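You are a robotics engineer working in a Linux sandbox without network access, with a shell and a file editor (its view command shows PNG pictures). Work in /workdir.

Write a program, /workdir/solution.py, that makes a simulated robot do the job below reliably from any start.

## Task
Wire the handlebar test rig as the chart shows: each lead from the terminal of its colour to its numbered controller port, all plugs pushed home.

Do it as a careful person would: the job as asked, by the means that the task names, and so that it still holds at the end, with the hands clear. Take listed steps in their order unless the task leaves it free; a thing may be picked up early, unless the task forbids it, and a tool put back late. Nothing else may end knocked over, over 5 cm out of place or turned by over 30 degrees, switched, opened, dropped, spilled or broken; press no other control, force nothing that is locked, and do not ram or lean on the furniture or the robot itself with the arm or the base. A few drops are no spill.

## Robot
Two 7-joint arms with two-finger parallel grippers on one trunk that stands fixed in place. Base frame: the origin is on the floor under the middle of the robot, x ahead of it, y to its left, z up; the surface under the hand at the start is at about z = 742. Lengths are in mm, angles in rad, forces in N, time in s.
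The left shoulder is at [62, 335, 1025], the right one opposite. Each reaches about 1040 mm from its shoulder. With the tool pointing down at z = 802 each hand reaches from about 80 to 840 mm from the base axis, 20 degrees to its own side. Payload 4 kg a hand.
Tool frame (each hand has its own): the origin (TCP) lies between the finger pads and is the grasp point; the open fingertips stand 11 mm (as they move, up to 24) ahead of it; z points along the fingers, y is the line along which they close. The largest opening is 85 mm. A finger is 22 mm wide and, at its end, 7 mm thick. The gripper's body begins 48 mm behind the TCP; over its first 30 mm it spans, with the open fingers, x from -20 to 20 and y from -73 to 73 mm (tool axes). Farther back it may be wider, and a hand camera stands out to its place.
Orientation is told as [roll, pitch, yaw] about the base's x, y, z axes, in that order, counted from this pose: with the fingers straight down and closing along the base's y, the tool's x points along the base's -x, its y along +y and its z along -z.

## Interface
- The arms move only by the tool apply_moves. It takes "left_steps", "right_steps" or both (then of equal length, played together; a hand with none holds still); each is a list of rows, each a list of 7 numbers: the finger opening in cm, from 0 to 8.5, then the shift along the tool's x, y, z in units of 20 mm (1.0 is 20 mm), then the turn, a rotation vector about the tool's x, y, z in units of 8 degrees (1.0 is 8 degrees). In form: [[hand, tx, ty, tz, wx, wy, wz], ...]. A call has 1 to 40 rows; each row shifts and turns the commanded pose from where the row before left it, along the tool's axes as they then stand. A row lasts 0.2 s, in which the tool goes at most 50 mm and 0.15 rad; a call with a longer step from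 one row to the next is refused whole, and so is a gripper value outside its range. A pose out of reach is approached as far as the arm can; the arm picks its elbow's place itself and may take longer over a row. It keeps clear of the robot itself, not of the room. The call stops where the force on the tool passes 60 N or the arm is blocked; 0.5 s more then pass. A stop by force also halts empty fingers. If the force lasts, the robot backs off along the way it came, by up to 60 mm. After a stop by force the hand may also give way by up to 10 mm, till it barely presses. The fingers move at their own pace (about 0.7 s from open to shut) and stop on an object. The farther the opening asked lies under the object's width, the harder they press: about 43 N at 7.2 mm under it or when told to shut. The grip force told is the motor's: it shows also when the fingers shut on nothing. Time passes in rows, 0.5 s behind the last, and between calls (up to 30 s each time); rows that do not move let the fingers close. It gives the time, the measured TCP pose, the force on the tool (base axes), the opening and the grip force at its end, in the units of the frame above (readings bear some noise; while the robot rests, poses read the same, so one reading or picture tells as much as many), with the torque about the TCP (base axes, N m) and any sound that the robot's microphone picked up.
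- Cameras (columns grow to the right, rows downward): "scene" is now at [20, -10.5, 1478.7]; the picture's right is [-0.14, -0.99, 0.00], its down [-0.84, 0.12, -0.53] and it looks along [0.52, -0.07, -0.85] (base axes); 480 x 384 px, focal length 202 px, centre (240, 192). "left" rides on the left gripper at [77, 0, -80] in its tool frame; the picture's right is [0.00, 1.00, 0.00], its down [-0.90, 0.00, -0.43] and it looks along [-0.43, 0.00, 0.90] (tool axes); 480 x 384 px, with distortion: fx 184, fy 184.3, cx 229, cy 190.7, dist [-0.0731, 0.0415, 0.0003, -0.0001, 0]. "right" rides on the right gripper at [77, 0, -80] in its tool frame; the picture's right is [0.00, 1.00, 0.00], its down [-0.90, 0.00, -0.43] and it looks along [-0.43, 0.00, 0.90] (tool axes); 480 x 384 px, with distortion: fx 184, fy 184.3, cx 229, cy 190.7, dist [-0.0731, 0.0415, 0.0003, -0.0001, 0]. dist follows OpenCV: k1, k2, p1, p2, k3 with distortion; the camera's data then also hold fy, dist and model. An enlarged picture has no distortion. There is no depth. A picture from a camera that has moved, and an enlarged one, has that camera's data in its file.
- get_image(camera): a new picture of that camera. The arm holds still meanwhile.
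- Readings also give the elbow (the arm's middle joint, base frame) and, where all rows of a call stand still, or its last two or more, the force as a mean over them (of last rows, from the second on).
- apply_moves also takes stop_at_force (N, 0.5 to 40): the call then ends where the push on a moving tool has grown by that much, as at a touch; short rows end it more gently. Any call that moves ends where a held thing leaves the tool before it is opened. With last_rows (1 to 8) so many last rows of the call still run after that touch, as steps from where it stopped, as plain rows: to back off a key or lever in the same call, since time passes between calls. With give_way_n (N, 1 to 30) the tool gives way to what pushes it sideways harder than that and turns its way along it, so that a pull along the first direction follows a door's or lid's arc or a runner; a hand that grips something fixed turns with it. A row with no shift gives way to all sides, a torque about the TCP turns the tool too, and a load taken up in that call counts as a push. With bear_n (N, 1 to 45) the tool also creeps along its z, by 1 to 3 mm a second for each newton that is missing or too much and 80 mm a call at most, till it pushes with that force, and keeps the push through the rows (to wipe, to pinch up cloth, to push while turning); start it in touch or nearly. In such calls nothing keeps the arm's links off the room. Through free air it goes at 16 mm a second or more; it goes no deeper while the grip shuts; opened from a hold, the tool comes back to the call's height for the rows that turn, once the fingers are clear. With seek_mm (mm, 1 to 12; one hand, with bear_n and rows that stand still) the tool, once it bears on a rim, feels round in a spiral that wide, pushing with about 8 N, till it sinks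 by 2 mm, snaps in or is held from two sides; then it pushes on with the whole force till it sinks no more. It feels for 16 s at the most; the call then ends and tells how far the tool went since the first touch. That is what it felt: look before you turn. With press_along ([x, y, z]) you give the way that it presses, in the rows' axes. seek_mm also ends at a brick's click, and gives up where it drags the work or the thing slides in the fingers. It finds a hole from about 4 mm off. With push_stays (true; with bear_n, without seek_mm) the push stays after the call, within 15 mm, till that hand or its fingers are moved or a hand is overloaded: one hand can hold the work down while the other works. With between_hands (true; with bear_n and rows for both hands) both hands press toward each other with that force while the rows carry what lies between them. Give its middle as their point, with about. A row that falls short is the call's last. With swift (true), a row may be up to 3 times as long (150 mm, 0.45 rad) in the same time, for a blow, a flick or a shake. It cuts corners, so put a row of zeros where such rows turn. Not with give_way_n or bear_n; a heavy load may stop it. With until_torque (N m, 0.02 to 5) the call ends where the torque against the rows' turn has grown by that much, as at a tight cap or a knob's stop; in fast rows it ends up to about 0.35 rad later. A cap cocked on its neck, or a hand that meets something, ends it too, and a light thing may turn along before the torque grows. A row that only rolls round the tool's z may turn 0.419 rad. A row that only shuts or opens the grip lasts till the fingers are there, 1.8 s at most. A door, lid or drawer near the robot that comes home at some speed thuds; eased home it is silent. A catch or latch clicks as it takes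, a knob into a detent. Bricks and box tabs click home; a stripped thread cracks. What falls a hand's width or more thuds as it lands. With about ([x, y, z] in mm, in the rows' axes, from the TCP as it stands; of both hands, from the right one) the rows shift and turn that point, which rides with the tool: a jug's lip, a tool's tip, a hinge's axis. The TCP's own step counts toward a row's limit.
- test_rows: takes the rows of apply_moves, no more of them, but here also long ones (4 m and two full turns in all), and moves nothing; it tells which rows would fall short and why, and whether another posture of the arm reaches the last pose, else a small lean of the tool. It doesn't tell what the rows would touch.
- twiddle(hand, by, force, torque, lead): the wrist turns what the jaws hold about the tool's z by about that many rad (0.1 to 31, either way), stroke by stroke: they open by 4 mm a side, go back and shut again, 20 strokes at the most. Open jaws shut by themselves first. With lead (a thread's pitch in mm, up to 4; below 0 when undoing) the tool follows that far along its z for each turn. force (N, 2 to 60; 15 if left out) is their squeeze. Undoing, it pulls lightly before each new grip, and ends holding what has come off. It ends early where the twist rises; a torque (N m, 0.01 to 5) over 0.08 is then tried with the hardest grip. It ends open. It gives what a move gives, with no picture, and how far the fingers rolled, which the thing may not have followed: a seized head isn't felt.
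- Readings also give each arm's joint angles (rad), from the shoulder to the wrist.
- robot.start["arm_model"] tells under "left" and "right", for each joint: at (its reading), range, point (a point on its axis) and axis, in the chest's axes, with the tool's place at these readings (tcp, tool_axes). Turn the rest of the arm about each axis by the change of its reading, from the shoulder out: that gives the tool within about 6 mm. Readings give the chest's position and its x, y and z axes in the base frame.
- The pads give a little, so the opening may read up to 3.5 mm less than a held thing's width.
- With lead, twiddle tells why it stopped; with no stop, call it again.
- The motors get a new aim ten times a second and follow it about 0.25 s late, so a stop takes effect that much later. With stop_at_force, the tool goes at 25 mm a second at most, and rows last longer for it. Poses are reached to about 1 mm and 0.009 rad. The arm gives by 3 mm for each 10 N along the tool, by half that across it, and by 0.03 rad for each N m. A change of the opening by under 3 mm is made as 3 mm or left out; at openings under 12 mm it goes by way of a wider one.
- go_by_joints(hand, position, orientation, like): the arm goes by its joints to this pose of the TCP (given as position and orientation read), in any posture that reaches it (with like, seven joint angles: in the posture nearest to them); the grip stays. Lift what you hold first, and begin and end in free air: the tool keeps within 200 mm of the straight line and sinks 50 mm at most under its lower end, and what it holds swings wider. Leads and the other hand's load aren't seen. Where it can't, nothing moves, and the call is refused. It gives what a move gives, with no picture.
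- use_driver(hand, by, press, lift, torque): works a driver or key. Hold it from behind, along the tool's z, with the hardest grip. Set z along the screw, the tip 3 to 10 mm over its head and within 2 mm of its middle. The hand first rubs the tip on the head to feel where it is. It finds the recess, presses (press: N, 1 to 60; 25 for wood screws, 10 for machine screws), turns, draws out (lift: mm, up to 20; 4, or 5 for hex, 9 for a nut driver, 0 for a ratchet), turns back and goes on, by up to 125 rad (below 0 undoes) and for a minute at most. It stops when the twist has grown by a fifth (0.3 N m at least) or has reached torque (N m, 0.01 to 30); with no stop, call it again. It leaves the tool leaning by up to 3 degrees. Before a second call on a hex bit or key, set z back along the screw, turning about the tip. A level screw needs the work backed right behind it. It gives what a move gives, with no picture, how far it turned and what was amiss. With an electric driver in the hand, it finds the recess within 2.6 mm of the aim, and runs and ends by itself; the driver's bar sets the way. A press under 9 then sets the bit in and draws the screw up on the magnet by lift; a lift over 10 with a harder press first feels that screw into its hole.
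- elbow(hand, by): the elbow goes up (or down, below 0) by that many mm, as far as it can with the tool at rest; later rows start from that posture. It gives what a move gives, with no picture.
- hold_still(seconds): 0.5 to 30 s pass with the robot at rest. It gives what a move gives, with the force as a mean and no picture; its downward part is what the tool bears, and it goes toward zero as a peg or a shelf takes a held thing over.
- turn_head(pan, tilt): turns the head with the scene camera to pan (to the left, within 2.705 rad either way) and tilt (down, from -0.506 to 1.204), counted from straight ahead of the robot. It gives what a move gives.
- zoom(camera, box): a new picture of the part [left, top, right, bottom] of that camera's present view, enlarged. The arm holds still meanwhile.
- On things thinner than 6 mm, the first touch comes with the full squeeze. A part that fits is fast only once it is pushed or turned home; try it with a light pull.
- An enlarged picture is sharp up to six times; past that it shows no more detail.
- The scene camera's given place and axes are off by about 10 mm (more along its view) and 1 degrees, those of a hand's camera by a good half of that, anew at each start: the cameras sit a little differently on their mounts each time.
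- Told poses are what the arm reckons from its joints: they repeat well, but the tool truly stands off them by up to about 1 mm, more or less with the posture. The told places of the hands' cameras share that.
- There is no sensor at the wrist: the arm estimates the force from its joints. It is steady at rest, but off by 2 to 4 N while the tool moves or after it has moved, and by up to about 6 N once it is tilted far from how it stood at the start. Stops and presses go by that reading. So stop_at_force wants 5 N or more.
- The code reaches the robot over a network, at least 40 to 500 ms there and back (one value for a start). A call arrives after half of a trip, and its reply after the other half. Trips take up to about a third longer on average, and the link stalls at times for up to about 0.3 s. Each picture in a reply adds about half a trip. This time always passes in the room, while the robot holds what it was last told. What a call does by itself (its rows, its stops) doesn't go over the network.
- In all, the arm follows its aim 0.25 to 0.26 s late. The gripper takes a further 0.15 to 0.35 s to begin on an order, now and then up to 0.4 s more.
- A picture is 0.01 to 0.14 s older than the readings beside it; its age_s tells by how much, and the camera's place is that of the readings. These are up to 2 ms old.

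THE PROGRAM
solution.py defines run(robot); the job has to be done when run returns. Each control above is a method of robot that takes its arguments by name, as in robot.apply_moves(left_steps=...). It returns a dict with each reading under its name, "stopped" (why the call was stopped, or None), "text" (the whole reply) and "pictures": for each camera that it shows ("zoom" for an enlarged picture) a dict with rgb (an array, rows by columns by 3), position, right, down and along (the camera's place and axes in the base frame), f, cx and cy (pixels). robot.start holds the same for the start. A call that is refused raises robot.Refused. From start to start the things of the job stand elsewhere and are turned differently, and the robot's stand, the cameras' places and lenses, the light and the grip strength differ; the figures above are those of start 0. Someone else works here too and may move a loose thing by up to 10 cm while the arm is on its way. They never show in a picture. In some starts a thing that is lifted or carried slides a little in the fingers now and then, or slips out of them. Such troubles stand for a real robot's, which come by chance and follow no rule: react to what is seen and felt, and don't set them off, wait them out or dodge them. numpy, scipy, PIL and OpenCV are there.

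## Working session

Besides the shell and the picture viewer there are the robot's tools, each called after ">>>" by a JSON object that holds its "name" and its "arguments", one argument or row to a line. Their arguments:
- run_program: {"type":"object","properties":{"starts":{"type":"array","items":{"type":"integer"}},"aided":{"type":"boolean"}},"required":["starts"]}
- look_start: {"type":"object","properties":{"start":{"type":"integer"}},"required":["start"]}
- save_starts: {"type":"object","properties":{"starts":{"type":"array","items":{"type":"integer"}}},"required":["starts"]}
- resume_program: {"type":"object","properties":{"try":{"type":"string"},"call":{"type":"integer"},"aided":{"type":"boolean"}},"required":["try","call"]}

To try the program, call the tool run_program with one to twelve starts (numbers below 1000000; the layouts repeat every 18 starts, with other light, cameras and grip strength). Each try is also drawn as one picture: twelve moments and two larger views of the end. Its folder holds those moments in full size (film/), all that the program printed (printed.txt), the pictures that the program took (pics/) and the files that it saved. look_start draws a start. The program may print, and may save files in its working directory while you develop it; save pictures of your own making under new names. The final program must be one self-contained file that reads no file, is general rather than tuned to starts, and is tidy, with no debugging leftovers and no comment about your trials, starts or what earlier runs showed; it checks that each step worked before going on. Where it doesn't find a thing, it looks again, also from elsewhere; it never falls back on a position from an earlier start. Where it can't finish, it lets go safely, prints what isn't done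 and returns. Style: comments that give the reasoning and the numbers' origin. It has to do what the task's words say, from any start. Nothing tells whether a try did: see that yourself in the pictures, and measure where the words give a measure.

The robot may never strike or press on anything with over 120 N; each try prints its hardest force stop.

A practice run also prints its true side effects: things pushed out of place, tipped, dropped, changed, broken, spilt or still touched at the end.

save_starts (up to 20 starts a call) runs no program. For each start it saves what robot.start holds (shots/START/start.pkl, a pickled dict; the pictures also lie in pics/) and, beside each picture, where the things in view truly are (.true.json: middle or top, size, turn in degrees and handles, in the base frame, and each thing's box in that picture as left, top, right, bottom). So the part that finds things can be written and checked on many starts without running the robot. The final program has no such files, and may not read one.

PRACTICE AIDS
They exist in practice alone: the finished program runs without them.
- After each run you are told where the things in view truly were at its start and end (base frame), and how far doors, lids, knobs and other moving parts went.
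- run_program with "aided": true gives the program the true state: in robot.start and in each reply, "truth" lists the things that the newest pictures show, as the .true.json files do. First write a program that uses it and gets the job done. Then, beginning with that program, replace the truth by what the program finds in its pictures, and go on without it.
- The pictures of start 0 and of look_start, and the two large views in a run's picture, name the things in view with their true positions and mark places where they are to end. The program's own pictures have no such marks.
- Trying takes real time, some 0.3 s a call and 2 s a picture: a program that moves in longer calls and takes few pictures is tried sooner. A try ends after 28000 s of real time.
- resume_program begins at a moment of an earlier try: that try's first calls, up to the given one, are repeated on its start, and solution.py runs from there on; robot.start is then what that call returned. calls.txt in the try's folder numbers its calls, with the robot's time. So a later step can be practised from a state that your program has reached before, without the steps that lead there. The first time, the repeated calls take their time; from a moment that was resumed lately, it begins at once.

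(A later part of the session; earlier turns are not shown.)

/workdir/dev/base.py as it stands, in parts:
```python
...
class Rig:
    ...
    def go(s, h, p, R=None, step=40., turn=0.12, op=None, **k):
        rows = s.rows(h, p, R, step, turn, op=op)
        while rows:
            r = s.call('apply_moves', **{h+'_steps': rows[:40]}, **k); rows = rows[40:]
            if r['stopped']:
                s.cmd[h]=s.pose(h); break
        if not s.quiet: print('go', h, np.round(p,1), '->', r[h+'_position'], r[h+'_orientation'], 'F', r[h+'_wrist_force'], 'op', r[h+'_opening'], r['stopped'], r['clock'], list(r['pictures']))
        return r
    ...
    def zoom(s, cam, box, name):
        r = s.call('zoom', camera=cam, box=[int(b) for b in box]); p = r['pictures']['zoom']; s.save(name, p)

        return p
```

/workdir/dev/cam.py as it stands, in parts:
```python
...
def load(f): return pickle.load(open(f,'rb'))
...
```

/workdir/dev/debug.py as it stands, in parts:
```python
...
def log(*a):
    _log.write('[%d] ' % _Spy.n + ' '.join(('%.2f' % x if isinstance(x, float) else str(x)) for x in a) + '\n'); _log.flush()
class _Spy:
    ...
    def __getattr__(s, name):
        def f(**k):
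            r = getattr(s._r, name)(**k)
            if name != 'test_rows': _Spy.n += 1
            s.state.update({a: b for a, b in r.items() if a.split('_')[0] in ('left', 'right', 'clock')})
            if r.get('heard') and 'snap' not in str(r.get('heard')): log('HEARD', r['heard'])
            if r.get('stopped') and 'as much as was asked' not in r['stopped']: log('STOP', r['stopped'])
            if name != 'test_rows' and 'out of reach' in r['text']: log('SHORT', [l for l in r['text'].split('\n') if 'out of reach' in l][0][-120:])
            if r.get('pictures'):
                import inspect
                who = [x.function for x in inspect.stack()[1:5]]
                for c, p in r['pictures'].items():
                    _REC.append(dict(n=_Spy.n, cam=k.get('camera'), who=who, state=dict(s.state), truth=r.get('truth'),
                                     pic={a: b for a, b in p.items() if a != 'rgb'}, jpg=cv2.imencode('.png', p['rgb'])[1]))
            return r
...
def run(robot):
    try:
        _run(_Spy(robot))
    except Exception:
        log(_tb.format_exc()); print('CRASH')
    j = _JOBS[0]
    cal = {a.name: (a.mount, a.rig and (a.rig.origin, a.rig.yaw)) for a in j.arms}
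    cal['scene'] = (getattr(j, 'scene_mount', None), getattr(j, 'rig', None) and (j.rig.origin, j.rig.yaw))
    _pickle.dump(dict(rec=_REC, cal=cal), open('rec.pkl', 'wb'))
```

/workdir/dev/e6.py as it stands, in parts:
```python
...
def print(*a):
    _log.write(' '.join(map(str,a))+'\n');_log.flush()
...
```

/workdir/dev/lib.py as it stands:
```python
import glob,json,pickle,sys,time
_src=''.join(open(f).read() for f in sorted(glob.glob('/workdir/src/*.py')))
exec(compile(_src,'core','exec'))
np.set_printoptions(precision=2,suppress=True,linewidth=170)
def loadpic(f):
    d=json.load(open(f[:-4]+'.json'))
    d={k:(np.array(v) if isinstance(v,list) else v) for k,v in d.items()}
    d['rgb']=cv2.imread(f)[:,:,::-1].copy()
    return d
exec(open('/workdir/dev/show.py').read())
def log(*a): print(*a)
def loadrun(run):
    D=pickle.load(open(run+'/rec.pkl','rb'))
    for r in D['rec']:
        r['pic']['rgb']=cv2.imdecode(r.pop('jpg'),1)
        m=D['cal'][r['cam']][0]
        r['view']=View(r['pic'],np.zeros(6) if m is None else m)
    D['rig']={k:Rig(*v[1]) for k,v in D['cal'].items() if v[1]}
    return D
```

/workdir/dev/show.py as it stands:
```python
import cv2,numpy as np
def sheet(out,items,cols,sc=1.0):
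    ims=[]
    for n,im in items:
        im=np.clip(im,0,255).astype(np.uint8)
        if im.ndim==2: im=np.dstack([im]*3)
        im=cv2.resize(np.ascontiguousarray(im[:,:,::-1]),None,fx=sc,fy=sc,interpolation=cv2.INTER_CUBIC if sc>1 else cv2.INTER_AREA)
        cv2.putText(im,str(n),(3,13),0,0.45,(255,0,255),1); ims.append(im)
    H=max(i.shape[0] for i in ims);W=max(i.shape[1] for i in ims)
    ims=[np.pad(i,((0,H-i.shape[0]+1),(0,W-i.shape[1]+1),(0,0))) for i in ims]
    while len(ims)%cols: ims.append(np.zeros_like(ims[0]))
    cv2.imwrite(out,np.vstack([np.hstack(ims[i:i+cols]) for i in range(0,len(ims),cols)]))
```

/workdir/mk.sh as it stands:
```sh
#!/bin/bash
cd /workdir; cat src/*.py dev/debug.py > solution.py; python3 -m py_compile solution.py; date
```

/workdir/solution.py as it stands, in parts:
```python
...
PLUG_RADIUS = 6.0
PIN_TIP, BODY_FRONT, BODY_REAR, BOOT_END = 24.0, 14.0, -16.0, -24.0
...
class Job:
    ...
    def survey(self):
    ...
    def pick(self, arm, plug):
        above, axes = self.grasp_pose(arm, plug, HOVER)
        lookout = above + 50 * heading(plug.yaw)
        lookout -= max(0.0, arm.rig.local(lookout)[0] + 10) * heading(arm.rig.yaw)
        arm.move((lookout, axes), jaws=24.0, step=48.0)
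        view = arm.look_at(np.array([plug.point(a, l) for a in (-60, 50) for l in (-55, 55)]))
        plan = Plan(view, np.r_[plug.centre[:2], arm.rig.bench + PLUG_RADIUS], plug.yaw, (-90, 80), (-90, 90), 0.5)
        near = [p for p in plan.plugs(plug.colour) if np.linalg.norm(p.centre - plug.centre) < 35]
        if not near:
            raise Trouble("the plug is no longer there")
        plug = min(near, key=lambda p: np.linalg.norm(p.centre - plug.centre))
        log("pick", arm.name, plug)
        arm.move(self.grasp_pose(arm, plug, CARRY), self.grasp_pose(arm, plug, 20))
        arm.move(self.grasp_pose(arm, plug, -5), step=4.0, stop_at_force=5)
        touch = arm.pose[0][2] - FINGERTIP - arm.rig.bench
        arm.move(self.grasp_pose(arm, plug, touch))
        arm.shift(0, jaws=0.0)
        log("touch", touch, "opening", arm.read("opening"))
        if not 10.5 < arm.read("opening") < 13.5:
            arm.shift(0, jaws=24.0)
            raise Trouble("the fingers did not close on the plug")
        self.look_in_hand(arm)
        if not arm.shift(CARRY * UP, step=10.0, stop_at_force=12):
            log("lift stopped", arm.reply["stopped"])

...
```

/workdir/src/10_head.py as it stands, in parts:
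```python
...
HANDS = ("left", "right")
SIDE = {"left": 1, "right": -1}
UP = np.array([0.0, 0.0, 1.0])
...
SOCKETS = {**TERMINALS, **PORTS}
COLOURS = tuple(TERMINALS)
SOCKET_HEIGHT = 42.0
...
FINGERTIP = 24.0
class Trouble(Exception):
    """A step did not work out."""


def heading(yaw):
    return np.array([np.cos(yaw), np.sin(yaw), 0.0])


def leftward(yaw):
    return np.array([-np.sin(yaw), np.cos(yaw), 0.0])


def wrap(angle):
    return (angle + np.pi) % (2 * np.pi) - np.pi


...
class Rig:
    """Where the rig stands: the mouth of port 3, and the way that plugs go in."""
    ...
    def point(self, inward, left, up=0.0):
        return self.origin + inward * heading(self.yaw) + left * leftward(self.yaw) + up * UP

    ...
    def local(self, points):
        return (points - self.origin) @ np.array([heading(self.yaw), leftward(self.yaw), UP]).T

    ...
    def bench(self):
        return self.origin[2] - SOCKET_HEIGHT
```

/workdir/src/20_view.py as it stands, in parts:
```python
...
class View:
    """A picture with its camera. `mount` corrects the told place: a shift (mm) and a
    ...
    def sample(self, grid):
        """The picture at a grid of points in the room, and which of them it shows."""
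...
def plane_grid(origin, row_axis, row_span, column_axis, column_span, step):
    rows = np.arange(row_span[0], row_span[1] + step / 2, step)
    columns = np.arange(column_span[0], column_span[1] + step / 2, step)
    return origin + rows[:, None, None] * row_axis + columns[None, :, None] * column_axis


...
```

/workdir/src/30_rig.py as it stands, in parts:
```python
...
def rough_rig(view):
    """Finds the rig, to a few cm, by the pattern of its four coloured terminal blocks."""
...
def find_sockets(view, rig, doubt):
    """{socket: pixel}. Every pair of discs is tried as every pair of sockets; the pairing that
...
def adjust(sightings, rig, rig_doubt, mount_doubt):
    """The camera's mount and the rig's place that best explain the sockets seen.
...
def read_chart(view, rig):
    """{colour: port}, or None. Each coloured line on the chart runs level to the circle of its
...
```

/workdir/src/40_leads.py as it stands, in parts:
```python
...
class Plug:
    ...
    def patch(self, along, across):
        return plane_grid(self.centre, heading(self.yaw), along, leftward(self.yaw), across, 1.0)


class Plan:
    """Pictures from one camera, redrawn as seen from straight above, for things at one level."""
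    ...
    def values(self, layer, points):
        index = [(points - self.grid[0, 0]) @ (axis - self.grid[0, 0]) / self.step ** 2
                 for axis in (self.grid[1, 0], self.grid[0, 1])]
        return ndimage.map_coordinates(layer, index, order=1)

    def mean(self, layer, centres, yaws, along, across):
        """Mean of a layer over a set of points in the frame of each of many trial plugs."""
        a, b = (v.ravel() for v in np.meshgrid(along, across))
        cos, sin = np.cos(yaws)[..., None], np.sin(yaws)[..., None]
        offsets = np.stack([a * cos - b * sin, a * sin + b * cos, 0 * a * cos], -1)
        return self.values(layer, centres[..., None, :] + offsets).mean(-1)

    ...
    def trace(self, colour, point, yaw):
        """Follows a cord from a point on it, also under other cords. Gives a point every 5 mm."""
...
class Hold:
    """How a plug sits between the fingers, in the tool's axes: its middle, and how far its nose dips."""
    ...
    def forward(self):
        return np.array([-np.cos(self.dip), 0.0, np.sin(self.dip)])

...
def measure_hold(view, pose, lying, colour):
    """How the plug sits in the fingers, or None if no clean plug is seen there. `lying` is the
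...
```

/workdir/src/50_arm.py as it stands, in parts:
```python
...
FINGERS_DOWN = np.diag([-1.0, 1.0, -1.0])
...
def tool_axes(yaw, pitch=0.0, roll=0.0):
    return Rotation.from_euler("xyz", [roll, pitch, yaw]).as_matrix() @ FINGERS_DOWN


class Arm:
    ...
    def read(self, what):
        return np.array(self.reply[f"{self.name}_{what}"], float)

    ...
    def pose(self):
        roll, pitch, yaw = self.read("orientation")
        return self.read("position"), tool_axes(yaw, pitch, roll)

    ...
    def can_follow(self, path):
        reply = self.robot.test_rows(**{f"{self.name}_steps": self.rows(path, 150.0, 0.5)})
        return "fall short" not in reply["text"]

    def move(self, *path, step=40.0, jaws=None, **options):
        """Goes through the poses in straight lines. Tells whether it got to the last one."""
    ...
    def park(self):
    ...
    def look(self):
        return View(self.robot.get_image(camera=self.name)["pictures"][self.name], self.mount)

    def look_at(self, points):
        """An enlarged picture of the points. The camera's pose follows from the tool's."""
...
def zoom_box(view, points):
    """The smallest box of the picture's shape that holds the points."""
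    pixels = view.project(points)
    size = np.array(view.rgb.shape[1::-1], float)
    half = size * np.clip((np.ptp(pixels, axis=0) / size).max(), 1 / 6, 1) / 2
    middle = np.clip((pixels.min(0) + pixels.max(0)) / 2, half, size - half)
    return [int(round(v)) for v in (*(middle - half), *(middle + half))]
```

```bash
cd /workdir && cat > src/60_job.py <<'EOF'


# ---------------------------------------------------------------- finding one's bearings

class Survey:
    """Finds the rig, reads the chart and calibrates all three cameras on the sockets."""

    def __init__(self, robot, arms):
        self.robot, self.arms = robot, arms
        self.scene_mount = np.zeros(6)
        rig = self.find_rig()
        self.chart = self.find_chart(rig)
        for arm in arms:
            self.calibrate(arm, rig)
            arm.park()
            rig = arm.rig
        self.rig = Rig(np.mean([arm.rig.origin for arm in arms], axis=0), np.mean([arm.rig.yaw for arm in arms]))
        self.calibrate_scene()

    def scene_zoom(self, points):
        reply = self.robot.zoom(camera="scene", box=zoom_box(self.scene, np.array(points)))
        return View(reply["pictures"]["zoom"], self.scene_mount)

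    def bench_views(self):
        return [self.scene_zoom([self.rig.point(inward, left, -SOCKET_HEIGHT) for inward in (-370, 50) for left in span])
                for span in ((-30, 480), (-440, 70))]

    def find_rig(self):
        for arm in self.arms:
            arm.park()
        for pan in (None, 0.0, 0.5, -0.5):
            if pan is not None:
                self.robot.turn_head(pan=pan, tilt=0.9)
            self.scene = View(self.robot.get_image(camera="scene")["pictures"]["scene"])
            rig = rough_rig(self.scene)
            if rig is not None:
                return rig
        raise Trouble("the rig is not to be seen")

    def chart_views(self, rig):
        for left, top in ((280, 400), (380, 500), (200, 350)):
            yield self.scene_zoom([rig.point(inward, side * left, up) for inward, up in ((100, 0), (200, top)) for side in (-1, 1)])
        for arm in self.arms:
            arm.move((rig.point(-130, SIDE[arm.name] * 120, 300), tool_axes(rig.yaw, np.radians(-45))))
            view = arm.look()
            arm.park()
            yield view

    def find_chart(self, rig):
        readings = []
        for view in self.chart_views(rig):
            reading = read_chart(view, rig)
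            log("chart", reading)
            if reading in readings:
                return reading
            if reading is not None:
                readings.append(reading)
        if len(readings) != 1:
            raise Trouble("the chart can't be read")
        return readings[0]

    def calibrate(self, arm, rough):
        side, sightings, rig = SIDE[arm.name], [], rough
        stations = [(70, 0, -35, 0, 130), (40, 40, -25, 0, 90), (90, 5, -20, 25, 90),
                    (90, 5, -20, -25, 90), (110, 0, -8, 0, 90), (140, -10, -45, 0, 90)]
        for left, yaw, pitch, roll, reach in stations * 2:
            axes = tool_axes(rig.yaw + side * np.radians(yaw), np.radians(pitch), np.radians(roll))
            arm.move((rig.point(0, side * left) - reach * axes[:, 2], axes), jaws=85.0)
            view = arm.look()
            seen = find_sockets(view, rig, 16 if sightings else 50)
            if seen:
                sightings.append((view.picture, seen))
                arm.mount, rig, miss = adjust(sightings, rough, 50.0, 6.0)
                log("cal", arm.name, len(seen), arm.mount[:3], rig.origin, np.degrees(rig.yaw), miss)
            if len(sightings) == len(stations):
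                break
        if len(sightings) < 3 or miss > 1.5:
            raise Trouble(f"the {arm.name} hand's camera does not find the sockets")
        arm.rig = rig

    def calibrate_scene(self):
        sightings = []
        for reach in (0, 1, 2):
            views = self.bench_views() if not reach else [
                self.scene_zoom([self.rig.point(0, left + side * 120 * reach) for side in (-1, 1)]) for left in (170, -100)]
            sightings += [(view.picture, seen) for view in views if (seen := find_sockets(view, self.rig, 45))]
            if sum(len(seen) for _, seen in sightings) >= 10:
                break
        if sightings:
            self.scene_mount, _, miss = adjust(sightings, self.rig, 0.05, 12.0)
            self.scene = View(self.scene.picture, self.scene_mount)
            log("scene", [len(s) for _, s in sightings], self.scene_mount, miss)


# ---------------------------------------------------------------- handling a plug

GRIP_AT = -4.0
JAWS = 22.0
FINGER_HALF_WIDTH, FINGER_THICKNESS = 11.0, 7.0
HOME = PIN_TIP - BODY_FRONT
SKIM, CARRY, HOVER = 13.5, 70.0, 115.0


def lying_hold(height):
    """The hold on a plug that lies flat, gripped with the fingertips so high above the bench."""
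    return Hold(np.array([GRIP_AT, 0.0, FINGERTIP + height - PLUG_RADIUS]))


class Hand(Arm):
    """An arm that takes, carries, plugs in and lays down."""

    def over(self, plug, height, flip=0.0):
        """The pose for gripping the plug, with the fingertips so high above the bench."""
        return np.r_[plug.point(GRIP_AT)[:2], self.rig.bench + FINGERTIP + height], tool_axes(plug.yaw + flip)

    def before(self, socket, hold, lean, depth, up=0.0):
        """The pose that puts the pin's tip so deep into the socket, in line with it. Leaning
        turns the hand about the plug's axis toward its own shoulder, which lengthens its reach."""
        axes = Rotation.from_euler("ZXY", [self.rig.yaw, -SIDE[self.name] * lean, -hold.dip]).as_matrix() @ FINGERS_DOWN
        return self.rig.point(depth, SOCKETS[socket], up) - axes @ hold.point(PIN_TIP), axes

    def way_to(self, socket, hold, lean):
        return [self.before(socket, hold, lean, depth, up) for depth, up in ((-65, 34), (-22, 34), (-22, 0))]

    def can_grip(self, plug, flip=0.0, then=()):
        position, axes = self.over(plug, 1, flip)
        tips = position + np.array([[x, y, 0] for x in (-11, 11) for y in (-18, 18)]) @ axes.T
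        if self.rig.local(tips)[:, 0].max() > -18 or self.rig.local(position + 105 * axes[:, 0])[0] > 25:
            return False
        return self.can_follow([self.over(plug, height, flip) for height in (HOVER, 1, CARRY)] + list(then))

    def gently(self, *path, force=8.0, **options):
        if not self.move(*path, step=20.0, stop_at_force=force, **options):
            raise Trouble("the hand was stopped on its way")

    def look_down(self, point, yaw, level, reach):
        """A close plan of the surroundings of a point, from nearly straight above."""
        lookout = np.r_[point[:2], self.rig.bench + FINGERTIP + HOVER] + 50 * heading(yaw)
        lookout -= max(0.0, self.rig.local(lookout)[0] + 10) * heading(self.rig.yaw)
        self.move((lookout, tool_axes(yaw)), jaws=JAWS, step=48.0)
        middle = np.r_[point[:2], level]
        view = self.look_at(plane_grid(middle, heading(yaw), (-reach, reach), leftward(yaw), (-reach, reach), 2 * reach).reshape(-1, 3))
        return Plan([view], middle, yaw, (-110, 90), (-100, 100), 0.5)

    def find_again(self, plug, flip=0.0):
        plan = self.look_down(plug.centre, plug.yaw + flip, self.rig.bench + PLUG_RADIUS, 55)
        near = [found for found in plan.plugs(plug.colour) if np.linalg.norm(found.centre - plug.centre) < 30]
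        if not near or abs(wrap(near[0].yaw - plug.yaw)) > 0.8:
            raise Missing("the plug is not where it seemed to be")
        return near[0], plan

    def landing(self, plug, plan):
        """None if the open fingers have room round the plug; else the nearest place for shut ones."""
        offset = plan.grid - plug.centre
        along, across = offset @ heading(plug.yaw), offset @ leftward(plug.yaw)
        itself = (np.abs(across) < 10) & (along > -45) & (along < PIN_TIP + 4)
        room = plan.room(np.maximum(plan.others[plug.colour], plan.maps[plug.colour] * ~itself), SOCKET_HEIGHT)
        length = (GRIP_AT - FINGER_HALF_WIDTH, GRIP_AT + FINGER_HALF_WIDTH)
        self.snagged = plan.values(room, plug.patch((0, PIN_TIP), (-6, 6))).min() < 4
        if plan.values(room, plug.patch(length, (-JAWS / 2 - FINGER_THICKNESS, JAWS / 2 + FINGER_THICKNESS))).min() > 2:
            return None
        shifts = plane_grid(np.zeros(3), heading(plug.yaw), (-45, 45), leftward(plug.yaw), (-45, 45), 3.0).reshape(-1, 3)
        for shift in sorted(shifts, key=np.linalg.norm):
            tips = plug.patch(length, (-FINGER_THICKNESS, FINGER_THICKNESS)) + shift
            if plan.values(room, tips).min() > 3.5 and self.rig.local(tips)[..., 0].max() < -25:
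                return Plug(plug.colour, plug.centre + shift, plug.yaw)
        raise Trouble("no room for the fingers")

    def touch_down(self, plug, flip=0.0):
        """Lowers the fingers till they touch, and tells how high above the bench that is."""
        self.move(self.over(plug, -4, flip), step=4.0, stop_at_force=5)
        return self.pose[0][2] - FINGERTIP - self.rig.bench

    def take(self, plug, flip=0.0):
        """Grips the plug and lifts it."""
        plug, plan = self.find_again(plug, flip)
        landing = self.landing(plug, plan)
        log("take", self.name, self.rig.local(plug.centre)[:2], np.degrees(plug.yaw), plug.score,
            "landing", landing and (landing.centre - plug.centre)[:2], "snagged", self.snagged)
        if landing is None:
            self.move(self.over(plug, CARRY, flip), self.over(plug, 20, flip))
        else:
            self.move(self.over(landing, CARRY, flip), jaws=0.0)
            self.shift(0)
            self.gently(self.over(landing, SKIM, flip), self.over(plug, SKIM, flip))
            self.shift(0, jaws=JAWS)
            self.look_in_hand()
        lowest = self.touch_down(plug, flip) + 1
        for height in [lowest] + [height for height in (4.5,) if height > lowest + 1.5]:
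            self.move(self.over(plug, height, flip), jaws=JAWS)
            self.shift(0, jaws=0.0)
            log("  grip", height, self.read("opening"))
            if self.read("opening") < 12.6:
                break
        if not 9.0 < self.read("opening") < 14.0:
            raise Trouble("the fingers did not close on the plug")
        self.lying = lying_hold(height)
        if not flip:
            self.feel_hold(plug.colour)
        if self.snagged:
            self.gently(self.over(Plug(plug.colour, plug.point(-25), plug.yaw), height + 1, flip))
        self.gently((np.r_[self.aim[0][:2], self.rig.bench + FINGERTIP + CARRY], self.aim[1]))

    @property
    def holding(self):
        return self.jaws == 0 and self.read("opening") > 2.0

    def look_in_hand(self):
        position, axes = self.pose
        return self.look_at(position + np.array([[x, y, 19.0] for x in (-55, 32) for y in (-20, 20)]) @ axes.T)

    def feel_hold(self, colour):
        if not self.holding:
            raise Trouble("the plug has slipped from the fingers")
        hold = measure_hold(self.look_in_hand(), self.pose, self.lying, colour)
        if hold is None:
            raise Trouble("the plug is not cleanly in the fingers")
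        return hold

    def depth(self, hold):
        position, axes = self.pose
        return self.rig.local(position + axes @ hold.point(PIN_TIP))[0]

    @property
    def snapped(self):
        return "snap" in str(self.reply.get("heard"))

    def push(self, socket, hold, lean):
        """Pushes straight in, 5 mm of aim at a time, till the plug snaps or will not go on."""
        for aim in range(5, 41, 5):
            self.move(self.before(socket, hold, lean, aim), step=3.0)
            force = -self.read("wrist_force") @ heading(self.rig.yaw)
            log("  push", aim, self.depth(hold), force, self.reply.get("heard"))
            if self.snapped or self.depth(hold) > HOME + 2 or (force > 12 and self.depth(hold) < 0.8):
                break

    def seek(self, hold):
        self.move(self.pose)
        self.reply = self.robot.apply_moves(**{f"{self.name}_steps": [[0.0] * 7] * 2}, bear_n=40, seek_mm=6,
                                            press_along=hold.forward.tolist())
        self.aim = self.pose
        log("  seek", self.depth(hold), self.reply.get("heard"), self.reply["stopped"])

    def seat(self, colour, socket, lean):
        """Pushes the held plug home and lets go of it."""
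        for _ in range(3):
            hold = self.feel_hold(colour)
            corners = np.array([[-FINGER_HALF_WIDTH, 0, z] for z in (-5, FINGERTIP)])
            if not -0.2 < hold.dip < 0.5 or ((corners - hold.centre) @ hold.forward).max() > BODY_FRONT - 1:
                raise Trouble("the plug sits badly in the fingers")
            if self.depth(hold) < -6:
                self.gently(self.before(socket, hold, lean, -12))
            self.push(socket, hold, lean)
            if not self.snapped and self.depth(self.feel_hold(colour)) < HOME - 1:
                self.seek(hold)
            if self.snapped or self.depth(self.feel_hold(colour)) > HOME - 1:
                self.move(self.pose)
                self.shift(0, jaws=JAWS - 1)
                self.shift(-50 * self.aim[1][:, 2] - 5 * heading(self.rig.yaw), step=15.0)
                return
            self.move(self.before(socket, hold, lean, -22), step=4.0)
        raise Trouble("the plug does not go in")

    def lay(self, spot, flip=0.0):
        """Lays down what the hand holds."""
        self.gently(self.over(spot, CARRY, flip), self.over(spot, 20, flip))
        self.touch_down(spot, flip)
        self.let_go()

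    def let_go(self):
        self.shift(UP)
        self.shift(0, jaws=36.0 if self.holding else JAWS)
        self.move((np.r_[self.aim[0][:2], max(self.aim[0][2], self.rig.bench + FINGERTIP + CARRY)], self.aim[1]), step=12.0)


# ---------------------------------------------------------------- the job

SHOULDERS = {name: np.array([62.0, side * 335.0]) for name, side in SIDE.items()}
ARM_REACH = 715.0
LEANS = np.radians([0, 20, 35])
FIELD = ((-290.0, -70.0), (-320.0, 385.0))


def within(points, bounds):
    return np.all([(points[..., k] >= low) & (points[..., k] <= high) for k, (low, high) in enumerate(bounds)], axis=0)


class Job:
    def __init__(self, robot):
        self.robot = robot
        self.hands = [Hand(robot, name) for name in HANDS]
        self.wired = {}
        self.setbacks = dict.fromkeys(COLOURS, 0)
        self.phantoms = []

    def sockets(self, colour):
        return sorted((colour, self.survey.chart[colour]), key=SOCKETS.get)

    def vacant(self, colour):
        return [socket for socket in self.sockets(colour) if socket not in self.wired]

    def anchors(self, colour):
        """Where the cord leaves plugs that are already home."""
        return [self.rig.point(BOOT_END - BODY_FRONT, SOCKETS[socket]) for socket in self.sockets(colour) if socket in self.wired]

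    def nearest_first(self, point):
        return sorted(self.hands, key=lambda hand: np.linalg.norm(point[:2] - SHOULDERS[hand.name]))

    def overview(self):
        for hand in self.hands:
            hand.park()
        views = self.survey.bench_views()
        self.plan = Plan(views, self.rig.point(0, 0, PLUG_RADIUS - SOCKET_HEIGHT), self.rig.yaw, (-400, 0), (-480, 500), 1.0)
        fronts = Plan(views, self.rig.origin, self.rig.yaw, (-90, 10), (-300, 390), 1.0)
        for socket, colour in list(self.wired.items()):
            gap = fronts.gap(colour, self.rig, socket)
            if gap is None or gap > 3:
                return self.inspect(socket)
        self.loose = {colour: self.loose_plugs(colour) for colour in COLOURS if self.vacant(colour)}
        log("loose", {c: [(*np.round(self.rig.local(p.centre)[:2]).astype(int).tolist(), int(np.degrees(p.yaw)), round(p.score, 2)) for p in ps] for c, ps in self.loose.items()})

    def loose_plugs(self, colour):
        found = []
        for plug in self.plan.plugs(colour):
            if len(self.plan.trace(colour, plug.point(BOOT_END), plug.yaw + np.pi)) < 12:
                plug.score *= 0.6
            near = [point for point in self.phantoms if np.linalg.norm(point - plug.centre) < 15]
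            if self.rig.local(plug.centre)[0] < -15 and (plug.score > 0.7 or not near):
                found.append(plug)
        found = sorted(found, key=lambda plug: -plug.score)[:len(self.vacant(colour))]
        return sorted(found, key=lambda plug: self.rig.local(plug.centre)[1])

    def inspect(self, socket):
        log("INSPECT", socket)
        self.loose = {colour: self.loose_plugs(colour) for colour in COLOURS if self.vacant(colour)}

    def next_colour(self):
        """A lead that is begun is finished. Else: a wired cord comes to lie over the loose leads
        between its sockets, and those must then be drawn from under it; that matters the more,
        the farther such a lead has to go and the less slack it will have."""
        fewest = min(self.setbacks[colour] // 4 for colour in self.loose)
        colours = [colour for colour in self.loose if self.setbacks[colour] // 4 == fewest]
        for colour in colours:
            if len(self.vacant(colour)) == 1:
                return colour
        spans = {colour: np.array([SOCKETS[socket] for socket in self.sockets(colour)]) for colour in colours}
        lefts = {colour: np.array([self.rig.local(plug.centre)[1] for plug in self.loose[colour]]) for colour in colours}

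        def burden(over, under):
            covered = np.sum((lefts[under] > spans[over][0] - 25) & (lefts[under] < spans[over][1] + 25))
            if not covered:
                return 0.0
            travel = abs(spans[under].mean() - lefts[under].mean())
            return covered * (0.1 + (travel / (CORD_LENGTH - np.ptp(spans[under]))) ** 2)
        return min(itertools.permutations(colours), key=lambda order: sum(itertools.starmap(burden, itertools.combinations(order, 2))))[0]

    def spots(self, colour, near, hand):
        """Free places to lay a plug, those with most room and closest to `near` first."""
        room = self.plan.room(self.plan.others[colour], 18)
        centres = self.plan.grid[::10, ::10].reshape(-1, 3)
        good = within(self.rig.local(centres), FIELD) & (np.linalg.norm(centres[:, :2] - SHOULDERS[hand.name], axis=1) < ARM_REACH)
        for anchor in self.anchors(colour):
            good &= np.linalg.norm(centres - anchor, axis=1) < CORD_LENGTH - 70
        centres = centres[good]
        free = np.min([self.plan.values(room, centres + along * heading(self.rig.yaw)) for along in (-20, 0, 20)], axis=0)
        cost = np.linalg.norm((centres - near)[:, :2], axis=1) - 10 * np.minimum(free, 26)
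        return [Plug(colour, centre, self.rig.yaw) for centre in centres[np.argsort(cost)]]

    def connect(self, plug, socket):
        """Takes the plug to its socket, if one hand can do both."""
        hold = lying_hold(1.0)
        for lean in LEANS:
            for hand in self.nearest_first((plug.centre + self.rig.socket(socket)) / 2):
                if hand.can_grip(plug, then=hand.way_to(socket, hold, lean) + [hand.before(socket, hold, lean, 35)]):
                    log("=== connect", plug.colour, socket, hand.name, np.degrees(lean), hand.reply["clock"])
                    hand.take(plug)
                    hand.gently(*hand.way_to(socket, hand.lying, lean))
                    hand.seat(plug.colour, socket, lean)
                    self.wired[socket] = plug.colour
                    return True
        return False

    def relay(self, plug, socket):
        """Lays the plug down near its socket and facing the rig, for the other hand to take."""
        for flip in (0.0, np.pi):
            for hand in self.nearest_first(plug.centre):
                if not hand.can_grip(plug, flip):
                    continue
                for spot in self.spots(plug.colour, self.rig.point(-140, SOCKETS[socket]), hand)[:60:6]:
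                    if hand.can_grip(plug, flip, [hand.over(spot, CARRY, flip), hand.over(spot, 1, flip)]):
                        log("=== relay", plug.colour, hand.name, flip, self.rig.local(spot.centre))
                        hand.take(plug, flip)
                        hand.lay(spot, flip)
                        return True
        return False

    def tow(self, colour, trail):
        """Takes the cord where it lies free and draws the plug at the head of the trail into the open."""
        room = self.plan.room(self.plan.others[colour], SOCKET_HEIGHT)
        free = np.minimum(self.plan.values(room, trail), 18) - 0.02 * np.arange(len(trail))
        free[self.rig.local(trail)[:, 0] > -62] = -99
        for anchor in self.anchors(colour):
            free[np.linalg.norm(trail - anchor, axis=1) < 130] = -99
        if len(trail) < 7 or free[3:-2].max() < 0:
            raise Trouble("the cord lies free nowhere")
        k = 3 + free[3:-2].argmax()
        ahead = trail[k - 2] - trail[k + 2]
        grip = Plug(colour, trail[k], np.arctan2(ahead[1], ahead[0]))
        grip.centre = grip.point(-GRIP_AT)

        pulls = np.array([length * heading(yaw) for length in (50, 80, 120) for yaw in np.radians(np.arange(0, 360, 15))])
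        chain = np.r_[trail[k::-1], [trail[0] + 7 * (trail[0] - trail[1])]]
        links = np.linalg.norm(np.diff(chain, axis=0), axis=1)
        chain = np.repeat(chain[:, None], len(pulls), axis=1)
        crossed = np.zeros(len(pulls))
        for _ in range(24):
            chain[0] += pulls / 24
            crossed = np.maximum(crossed, 16 - self.plan.values(room, chain[0]))
            for j, link in enumerate(links):
                toward = chain[j + 1] - chain[j]
                chain[j + 1] = chain[j] + link * toward / np.linalg.norm(toward, axis=1, keepdims=True)
        nose = (chain[-1] - chain[-2]) / links[-1]
        cost = 0.5 * crossed + 0.03 * np.linalg.norm(pulls, axis=1) - 6 * nose @ heading(self.rig.yaw) \
            - np.minimum(self.plan.values(room, chain[-2] + 20 * nose), 28) + 15 * (pulls @ ahead > 0)
        cost += 100 * ~within(self.rig.local(chain[0]), FIELD) + 50 * ~within(self.rig.local(chain[-2] + 20 * nose), FIELD)
        for anchor in self.anchors(colour):
            cost += 100 * (np.linalg.norm(chain[0] - anchor, axis=1) > CORD_LENGTH - 5 * k - 30)
        for pull in pulls[np.argsort(cost)[:6]]:
            end = Plug(colour, grip.centre + pull, grip.yaw)
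            for hand, flip in itertools.product(self.nearest_first(grip.centre), (0.0, np.pi)):
                if hand.can_grip(grip, flip, [hand.over(end, 1, flip)]):
                    log("=== tow", colour, hand.name, flip, k, self.rig.local(grip.centre), pull)
                    hand.move(hand.over(grip, HOVER, flip), hand.over(grip, CARRY, flip), jaws=JAWS - 4)
                    hand.gently(hand.over(grip, 12, flip))
                    hand.touch_down(grip, flip)
                    hand.shift(0.6 * UP)
                    hand.shift(0, jaws=0.0)
                    log("  cord", hand.read("opening"))
                    if not hand.holding:
                        raise Trouble("the fingers did not close on the cord")
                    hand.gently(hand.over(grip, 5, flip), hand.over(end, 5, flip))
                    hand.let_go()
                    return
        raise Trouble("no hand reaches the cord")

    def lost_end(self, colour):
        """The cord's course from the end at which no plug is seen."""
        known = self.anchors(colour) + [plug.point(BOOT_END) for plug in self.loose[colour]]
        seen = cv2.blur(self.plan.maps[colour], (3, 3)) * within(self.rig.local(self.plan.grid), FIELD)
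        if seen.max() < 0.3:
            raise Trouble("the lead is not to be seen")
        parts, _ = ndimage.label(seen > 0.5 * seen.max())
        points = self.plan.grid[parts == np.bincount(parts[parts > 0]).argmax()]
        seed = points[len(points) // 2]
        yaws = np.radians(np.arange(0, 180, 6))
        yaw = yaws[self.plan.mean(self.plan.maps[colour], seed, yaws, np.arange(-12, 13, 3), [0]).argmax()]
        trail = np.r_[self.plan.trace(colour, seed, yaw)[:0:-1], self.plan.trace(colour, seed, yaw + np.pi)]
        return max((trail, trail[::-1]), key=lambda way: min((np.linalg.norm(way[0] - point) for point in known), default=0))

    def under_wiring(self, plug):
        """Whether a plug that is home stands out over the place where the fingers would go."""
        inward, left, _ = self.rig.local(plug.point(GRIP_AT))
        return inward > -58 and any(abs(left - SOCKETS[socket]) < 36 for socket in self.wired)

    def advance(self, colour):
        """One step toward wiring this lead."""
        plugs, sockets = self.loose[colour], self.vacant(colour)
        if len(plugs) < len(sockets):
            return self.tow(colour, self.lost_end(colour))
        leftwards = sum(SOCKETS[socket] - self.rig.local(plug.centre)[1] for plug, socket in zip(plugs, sockets)) > 0
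        plug, socket = (plugs[-1], sockets[-1]) if leftwards else (plugs[0], sockets[0])
        try:
            if self.setbacks[colour] % 3 != 2 and not self.under_wiring(plug):
                if self.connect(plug, socket) or self.relay(plug, socket):
                    return
        except Missing:
            self.phantoms.append(plug.centre)
            raise
        self.setbacks[colour] += self.setbacks[colour] % 3 == 2
        self.tow(colour, self.plan.trace(colour, plug.point(BOOT_END), plug.yaw + np.pi))

    def recover(self, colour):
        """After a setback: whatever a hand holds is laid on the bench, and the hand is raised."""
        for hand in self.hands:
            if hand.parked:
                continue
            inward, _, height = hand.rig.local(hand.pose[0]) + (SOCKET_HEIGHT - FINGERTIP) * UP
            if hand.holding and height > 10:
                hand.move(hand.pose)
                hand.shift(min(0.0, -55 - inward) * heading(hand.rig.yaw), step=4.0)
                back = hand.aim[1][:, 0]
                spot = self.spots(colour, hand.aim[0] - 50 * heading(hand.rig.yaw), hand)[0]
                spot.yaw = np.arctan2(-back[1], -back[0])
                try:
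                    hand.gently((np.r_[hand.aim[0][:2], hand.rig.bench + FINGERTIP + CARRY], hand.aim[1]))
                    hand.lay(spot)
                    continue
                except Trouble:
                    hand.touch_down(Plug(colour, hand.aim[0] + 0, spot.yaw))
            hand.let_go()

    def work(self):
        self.survey = Survey(self.robot, self.hands)
        self.rig = self.survey.rig
        for _ in range(45):
            self.overview()
            if not self.loose:
                return
            colour = self.next_colour()
            try:
                self.advance(colour)
            except (Trouble, self.robot.Refused) as trouble:
                log("TROUBLE", colour, trouble)
                self.setbacks[colour] += 1
                self.recover(colour)


def run(robot):
    job = Job(robot)
    job.work()
EOF
python3 - <<'EOF'
p='/workdir/src/10_head.py'; s=open(p).read()
s=s.replace('''    """A step did not work out."""
''','''    """A step did not work out."""


class Missing(Trouble):
    """A closer look shows no plug where one seemed to lie."""
''')
open(p,'w').write(s)
p='/workdir/dev/debug.py'; s=open(p).read()
s=s.replace("for a in j.arms}","for a in j.hands}")
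s=s.replace("    cal['scene'] = (getattr(j, 'scene_mount', None), getattr(j, 'rig', None) and (j.rig.origin, j.rig.yaw))",
"    sv = getattr(j, 'survey', None)\n    cal['scene'] = (sv and sv.scene_mount, sv and (sv.rig.origin, sv.rig.yaw))\n    cal['chart'] = (sv and sv.chart, None)")
s=s.replace("isinstance(x, float)","isinstance(x, (float, np.floating))")
s=s.replace("who = [x.function for x in inspect.stack()[1:5]]","who = [x.function for x in inspect.stack()[1:7]]")
open(p,'w').write(s)
EOF
cat > dev/t10.py <<'EOF'
exec(open('dev/lib.py').read())
L=pickle.load(open('dev/layouts.pkl','rb'))
class S: chart={'red': 1, 'yellow': 5, 'green': 4, 'blue': 2, 'white': 3}
for s,(ox,oy,P) in L.items():
    j=Job.__new__(Job); j.survey=S; j.rig=Rig(np.array([ox,oy,784.]),0.); j.wired={}; j.setbacks=dict.fromkeys(COLOURS,0)
    j.loose={c:[Plug(c,j.rig.point(p[1],p[0]),0) for p in ps] for c,ps in P.items()}
    o=''
    while j.loose: c=j.next_colour(); o+=c[0]; del j.loose[c]
    print(s,o,end='; ')
EOF
python3 dev/t10.py; ./mk.sh
```

```text
0 wbgry; 1 bwgry; 2 wbgry; 3 wrybg; 4 wbgry; 5 wbgry; 6 wbgry; 7 bwryg; 8 wbgry; 9 wbgry; 10 wbgry; 11 wbgry; 12 wbgry; 13 wbryg; 14 wrybg; 15 wbgry; 16 wbgry; 17 bwgry; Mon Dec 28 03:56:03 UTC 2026
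```

>>> {"name": "run_program", "arguments": {
  "starts": [2],
  "aided": true
}}

```text
start 2: the program ran to its end; ended at 525 s after 278 calls; force stops 0; side effects: none; picture: runs/011_start2/film.png
truly, at the start (base frame, mm): white rig lead middle [439.0, -96.0, 745.0]; white lead plug middle [537.0, -6.0, 748.0], turned -63.0 degrees; white lead plug middle [570.0, -70.0, 748.0], turned -63.0 degrees; red rig lead middle [438.0, -278.0, 745.0]; red lead plug middle [570.0, -263.0, 748.0], turned -95.0 degrees; red lead plug middle [559.0, -333.0, 748.0], turned -100.0 degrees; green rig lead middle [440.0, 224.0, 745.0]; green lead plug middle [569.0, 259.0, 748.0], turned -91.0 degrees; green lead plug middle [568.0, 187.0, 748.0], turned -91.0 degrees; blue rig lead middle [343.0, 72.0, 744.0]; blue lead plug middle [469.0, 118.0, 748.0], turned -86.0 degrees; blue lead plug middle [474.0, 46.0, 748.0], turned -86.0 degrees; yellow rig lead middle [440.0, -201.0, 745.0]; yellow lead plug middle [548.0, -122.0, 748.0], turned -69.0 degrees; yellow lead plug middle [572.0, -188.0, 748.0], turned -74.0 degrees; scrap tray middle [552.0, -469.0, 756.0], turned -90.0 degrees
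truly, at the end (base frame, mm): white rig lead middle [533.0, 105.0, 767.0]; white lead plug middle [622.0, 278.0, 784.0], turned -88.0 degrees; white lead plug middle [623.0, -60.0, 784.0], turned -91.0 degrees; red rig lead middle [536.0, 39.0, 770.0]; red lead plug middle [623.0, 189.0, 784.0], turned -89.0 degrees; red lead plug middle [622.0, 7.0, 784.0], turned -89.0 degrees; green rig lead middle [516.0, 30.0, 762.0]; green lead plug middle [623.0, 99.0, 784.0], turned -90.0 degrees; green lead plug middle [622.0, -94.0, 784.0], turned -91.0 degrees; blue rig lead middle [505.0, -133.0, 763.0]; blue lead plug middle [621.0, -27.0, 783.0], turned -89.0 degrees; blue lead plug middle [623.0, -221.0, 784.0], turned -90.0 degrees; yellow rig lead middle [556.0, -161.0, 776.0]; yellow lead plug middle [623.0, -129.0, 785.0], turned 86.0 degrees; yellow lead plug middle [623.0, -310.0, 784.0], turned 89.0 degrees; folded blue t-shirt middle [406.0, 514.0, 769.0], turned -89.0 degrees
```

```bash
cd /workdir; cat > dev/lg.py <<'EOF'
import sys,re
# condensed log
for run in sys.argv[1:]:
    print('#####',run)
    out=[];seat=[]
    for l in open(run+'/log.txt'):
        l=l.rstrip(); m=re.match(r'\[(\d+)\] (.*)',l); n,t=(m.groups() if m else ('',l))
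        if t.startswith('cal '):
            cal=t; 
            if out and out[-1].startswith('cal '+t.split()[1]): out[-1]=t
            else: out.append(t)
        elif t.startswith('  seat'):
            w=t.split(); g,b,c,d=float(w[2]),float(w[4]),float(w[5]),float(w[6])
            if abs(g)>2 or c<0.7 or b+d<0.9: out.append('  seat? '+' '.join(w[1:]))
        elif t.startswith('  push'):
            w=t.split(); s=' %.1f@%.0f%s'%(float(w[2]),float(w[3]),'' if w[4]=='None' else '!')
            if out[-1].startswith('  push'): out[-1]+=s
            else: out.append('  push'+s)
        elif t.startswith('loose'):
            t=re.sub(r"'(\w)\w+': ",r'\1',t).replace(', ',',')
            out.append(f'[{n}] '+t)
        elif t.startswith('  hold'): out.append(re.sub(r' +',' ',t).replace('foreign 0.00','').replace('own 1.00',''))
        else: out.append(f'[{n}] '+t)
    s='\n'.join(out).replace('\n hold',' |h').replace('\n  push',' |push')
    s=re.sub(r'\n\[\d+\]   (grip|cord)',r' |\1',s)
    print(s)
EOF
python3 dev/lg.py runs/011_start2 | cut -c1-420
```

```text
##### runs/011_start2
[4] chart {'red': 1, 'yellow': 5, 'green': 4, 'blue': 2, 'white': 3}
[5] chart {'red': 1, 'yellow': 5, 'green': 4, 'blue': 2, 'white': 3}
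cal left 8 [ 0.04  0.64 -2.13] [637.5  -60.55 783.83] -0.05 0.17
cal right 8 [ 3.62 -3.17 -2.68] [637.02 -60.6  784.77] -0.02 0.19
[35] scene [8, 6] [ 0.59  0.89 17.23  0.01 -0.01 -0.01] 0.04
[37] loose {w[(-65,-9,25,1.0),(-98,55,24,1.0)],r[(-77,-272,-11,0.86),(-67,-202,-6,0.83)],g[(-68,248,1,0.85),(-67,320,0,0.9)],b[(-163,106,2,0.89),(-168,178,4,0.87)],y[(-64,-127,14,0.89),(-89,-61,19,0.91)]}
[37] === connect white white left 0.00 42.50
[39] take left [-99.23  56.19] 30.28 1.00 landing None snagged False |grip 1.07 11.9 |h [-0.1 0. 0.85] -0.11 miss 0.69 edge 0.24 0.16   |h [-0.22 0. 0.71] -0.41 miss 0.74 edge 0.25 0.15   |push 1.9@3 3.4@10 4.9@17 9.4@19!
[58] loose {w[(-62,-7,-58,1.0)],r[(-77,-272,-11,0.86),(-67,-202,-6,0.85)],g[(-68,248,1,0.86),(-65,319,1,0.83)],b[(-163,106,4,0.89),(-166,178,5,0.88)],y[(-64,-127,14,0.89),(-88,-61,19,0.92)]}
[58] === connect white 3 right 0.00 77.20
[60] take right [-64.35  -6.65] -66.29 1.00 landing None snagged False |grip 0.03 11.9 |h [-0.81 0. 2.05] -1.54 miss 0.16 edge 0.23 0.09   |h [0.44 0. 0.67] -0.35 miss 0.45 edge 0.27 0.29   |push 2.2@7 4.1@13 6.0@20 10.1@21!
[79] loose {r[(-77,-272,-11,0.86),(-67,-202,-6,0.84)],g[(-68,247,0,0.86),(-67,319,0,0.78)],b[(-163,106,3,0.89),(-168,178,3,0.87)],y[(-64,-127,15,0.89),(-89,-61,19,0.91)]}
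[79] === connect blue blue right 0.00 161.10
[81] take right [-162.16  107.15] 4.01 1.00 landing None snagged True |grip 0.43 11.9 |h [0.26 0. 1.2 ] -0.70 miss 0.37 edge 0.18 0.13   |h [0.62 0. 0.21] -0.12 miss 0.53 edge 0.15 0.08   |push 3.5@6 5.7@12 10.6@15!
[100] loose {r[(-77,-272,-10,0.83),(-66,-202,-6,0.92)],g[(-68,248,0,0.86),(-67,319,0,0.76)],b[(-167,178,68,0.93)],y[(-64,-127,15,0.82),(-88,-61,18,0.91)]}
[100] === connect blue 2 left 0.00 123.80
[102] take left [-166.77  178.45] 70.28 1.00 landing [-2.02 -5.65] snagged True |grip 1.27 11.9 |h [-0.61 0. 1.49] -0.67 miss 0.27 edge 0.16 0.17   |h [-0.42 0. 0.25] -0.26 miss 0.05 edge 0.15 0.10   |push 2.9@3 5.2@9 9.1@10!
[125] loose {r[(-77,-272,-11,0.86),(-67,-202,-6,0.86)],g[(-68,248,0,0.85),(-68,319,0,0.74)],y[(-64,-127,14,0.9),(-88,-61,20,0.91)]}
[125] === connect green 4 left 0.00 253.40
[127] take left [-68.52 248.1 ] -0.57 1.00 landing None snagged False |grip 1.17 11.9 |h [0.53 0. 0.8 ] -0.33 miss 0.24 edge 0.14 0.10   |h [0.83 0. 0.3 ] 0.09 miss 0.61 edge 0.17 0.10   |push 3.4@6 5.1@10 8.8@11!
[145] loose {r[(-77,-272,-11,0.85),(-67,-202,-6,0.84)],g[(-65,320,44,0.63)],y[(-64,-127,14,0.89),(-88,-61,19,0.91)]}
[145] === connect green green left 0.00 299.70
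[147] take left [-65.93 321.39] 45.73 0.46 landing [ 8.59 -8.38] snagged True |grip 1.17 11.9 |h [0.53 0. 0.68] 0.39 miss 0.12 edge 0.15 0.17   |h [-1.73 0. -0.37] -0.14 miss 0.24 edge 0.18 0.09   |push 2.3@5 3.4@11 4.7@17 6.0@25 10.7@23!
[172] loose {r[(-77,-272,-11,0.86),(-67,-202,-6,0.85)],y[(-64,-127,15,0.89),(-88,-61,19,0.92)]}
[172] === connect red red right 20.00 207.10
[174] take right [ -66.39 -202.18] -8.00 1.00 landing None snagged False |grip 0.43 11.9 |h [0.03 0. 0.58] -0.24 miss 0.17 edge 0.17 0.15   |h [0.07 0. 0.14] -0.16 miss 0.54 edge 0.18 0.10   |push 2.1@6 4.0@11 5.5@16 9.7@17!
[193] loose {r[(-118,-166,-78,0.83)],y[(-62,-125,9,0.65),(-88,-61,20,0.93)]}
[193] === connect red 1 right 0.00 397.90
[195] take right [-118.77 -166.46] -80.00 0.93 landing None snagged False |grip 0.43 11.9 |h [-1.94 0. 2.03] 4.80 miss 0.51 edge 0.17 0.19   |h [ 1.51 0. -1.3 ] 7.05 miss 0.40 edge 0.19 0.13   |push 2.5@9 4.5@16 8.3@15!
  seat? 2 2.50 0.00 0.61 1.00 1.00
[213] loose {y[(-108,-149,-70,0.75),(-89,-53,7,0.89)]}
[213] === connect yellow yellow right 0.00 438.60
[215] take right [-109.39 -148.76] -70.30 1.00 landing [ 1.01 -2.82] snagged False |grip 0.03 11.9 |h [-0.15 0. 1.89] 0.39 miss 0.19 edge 0.20 0.12   |h [1.16 0. 0.66] 1.76 miss 0.89 edge 0.23 0.13   |push 2.9@6 4.8@13 7.0@16 10.3@22!
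  seat? 2 2.50 0.00 0.61 1.00 1.00
[238] loose {y[(-88,-62,-8,0.85)]}
[238] === connect yellow 5 right 0.00 480.60
[240] take right [-89.  -61.8] -9.72 0.90 landing [-18.25   0.08] snagged True |grip 0.33 12.7 |grip 4.50 12.7 |h [-2. 0. -1.33] -5.59 miss 0.67 edge 0.23 0.12   |h [-1.72 0. -1.48] -5.42 miss 0.42 edge 0.23 0.12   |push 3.2@6 5.4@12 8.4@16 10.7@21!
  seat? 2 2.50 0.00 0.60 1.00 1.00
[266] loose {}
```

```bash
cd /workdir && cat > dev/ov.py <<'EOF'
exec(open('dev/lib.py').read())
D=loadrun(sys.argv[1]); rig=D['rig']['scene']; R=D['rec']
lo,hi=(int(sys.argv[2]),int(sys.argv[3])) if len(sys.argv)>3 else (0,9999)
def ortho(views,rig,ahead=(-340,40),across=(-400,440),step=1.0,z=6):
    grid=plane_grid(rig.point(0,0,z-42),-heading(rig.yaw),(-ahead[1],-ahead[0]),-leftward(rig.yaw),(-across[1],-across[0]),step)
    out=np.zeros(grid.shape,np.float32)
    for v in views:
        im,sh=v.sample(grid); out[sh]=im[sh]
    return out
ov=[r for r in R if 'overview' in r['who'] and 'bench_views' in r['who']]
items=[(a['n'],ortho([a['view'],b['view']],rig)) for a,b in zip(ov[::2],ov[1::2]) if lo<=a['n']<=hi]
sheet('v/a.png',items,3 if len(items)>6 else 2,0.7 if len(items)>6 else 0.9)
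items=[('%d %s'%(r['n'],r['who'][2]),r['pic']['rgb']) for r in R if r['cam']!='scene' and 'calibrate' not in r['who'] and lo<=r['n']<=hi]
sheet('v/b.png',items,7 if len(items)>12 else 4,0.5 if len(items)>12 else 0.8)
EOF
python3 dev/ov.py runs/011_start2
```

```text
(no output)
```

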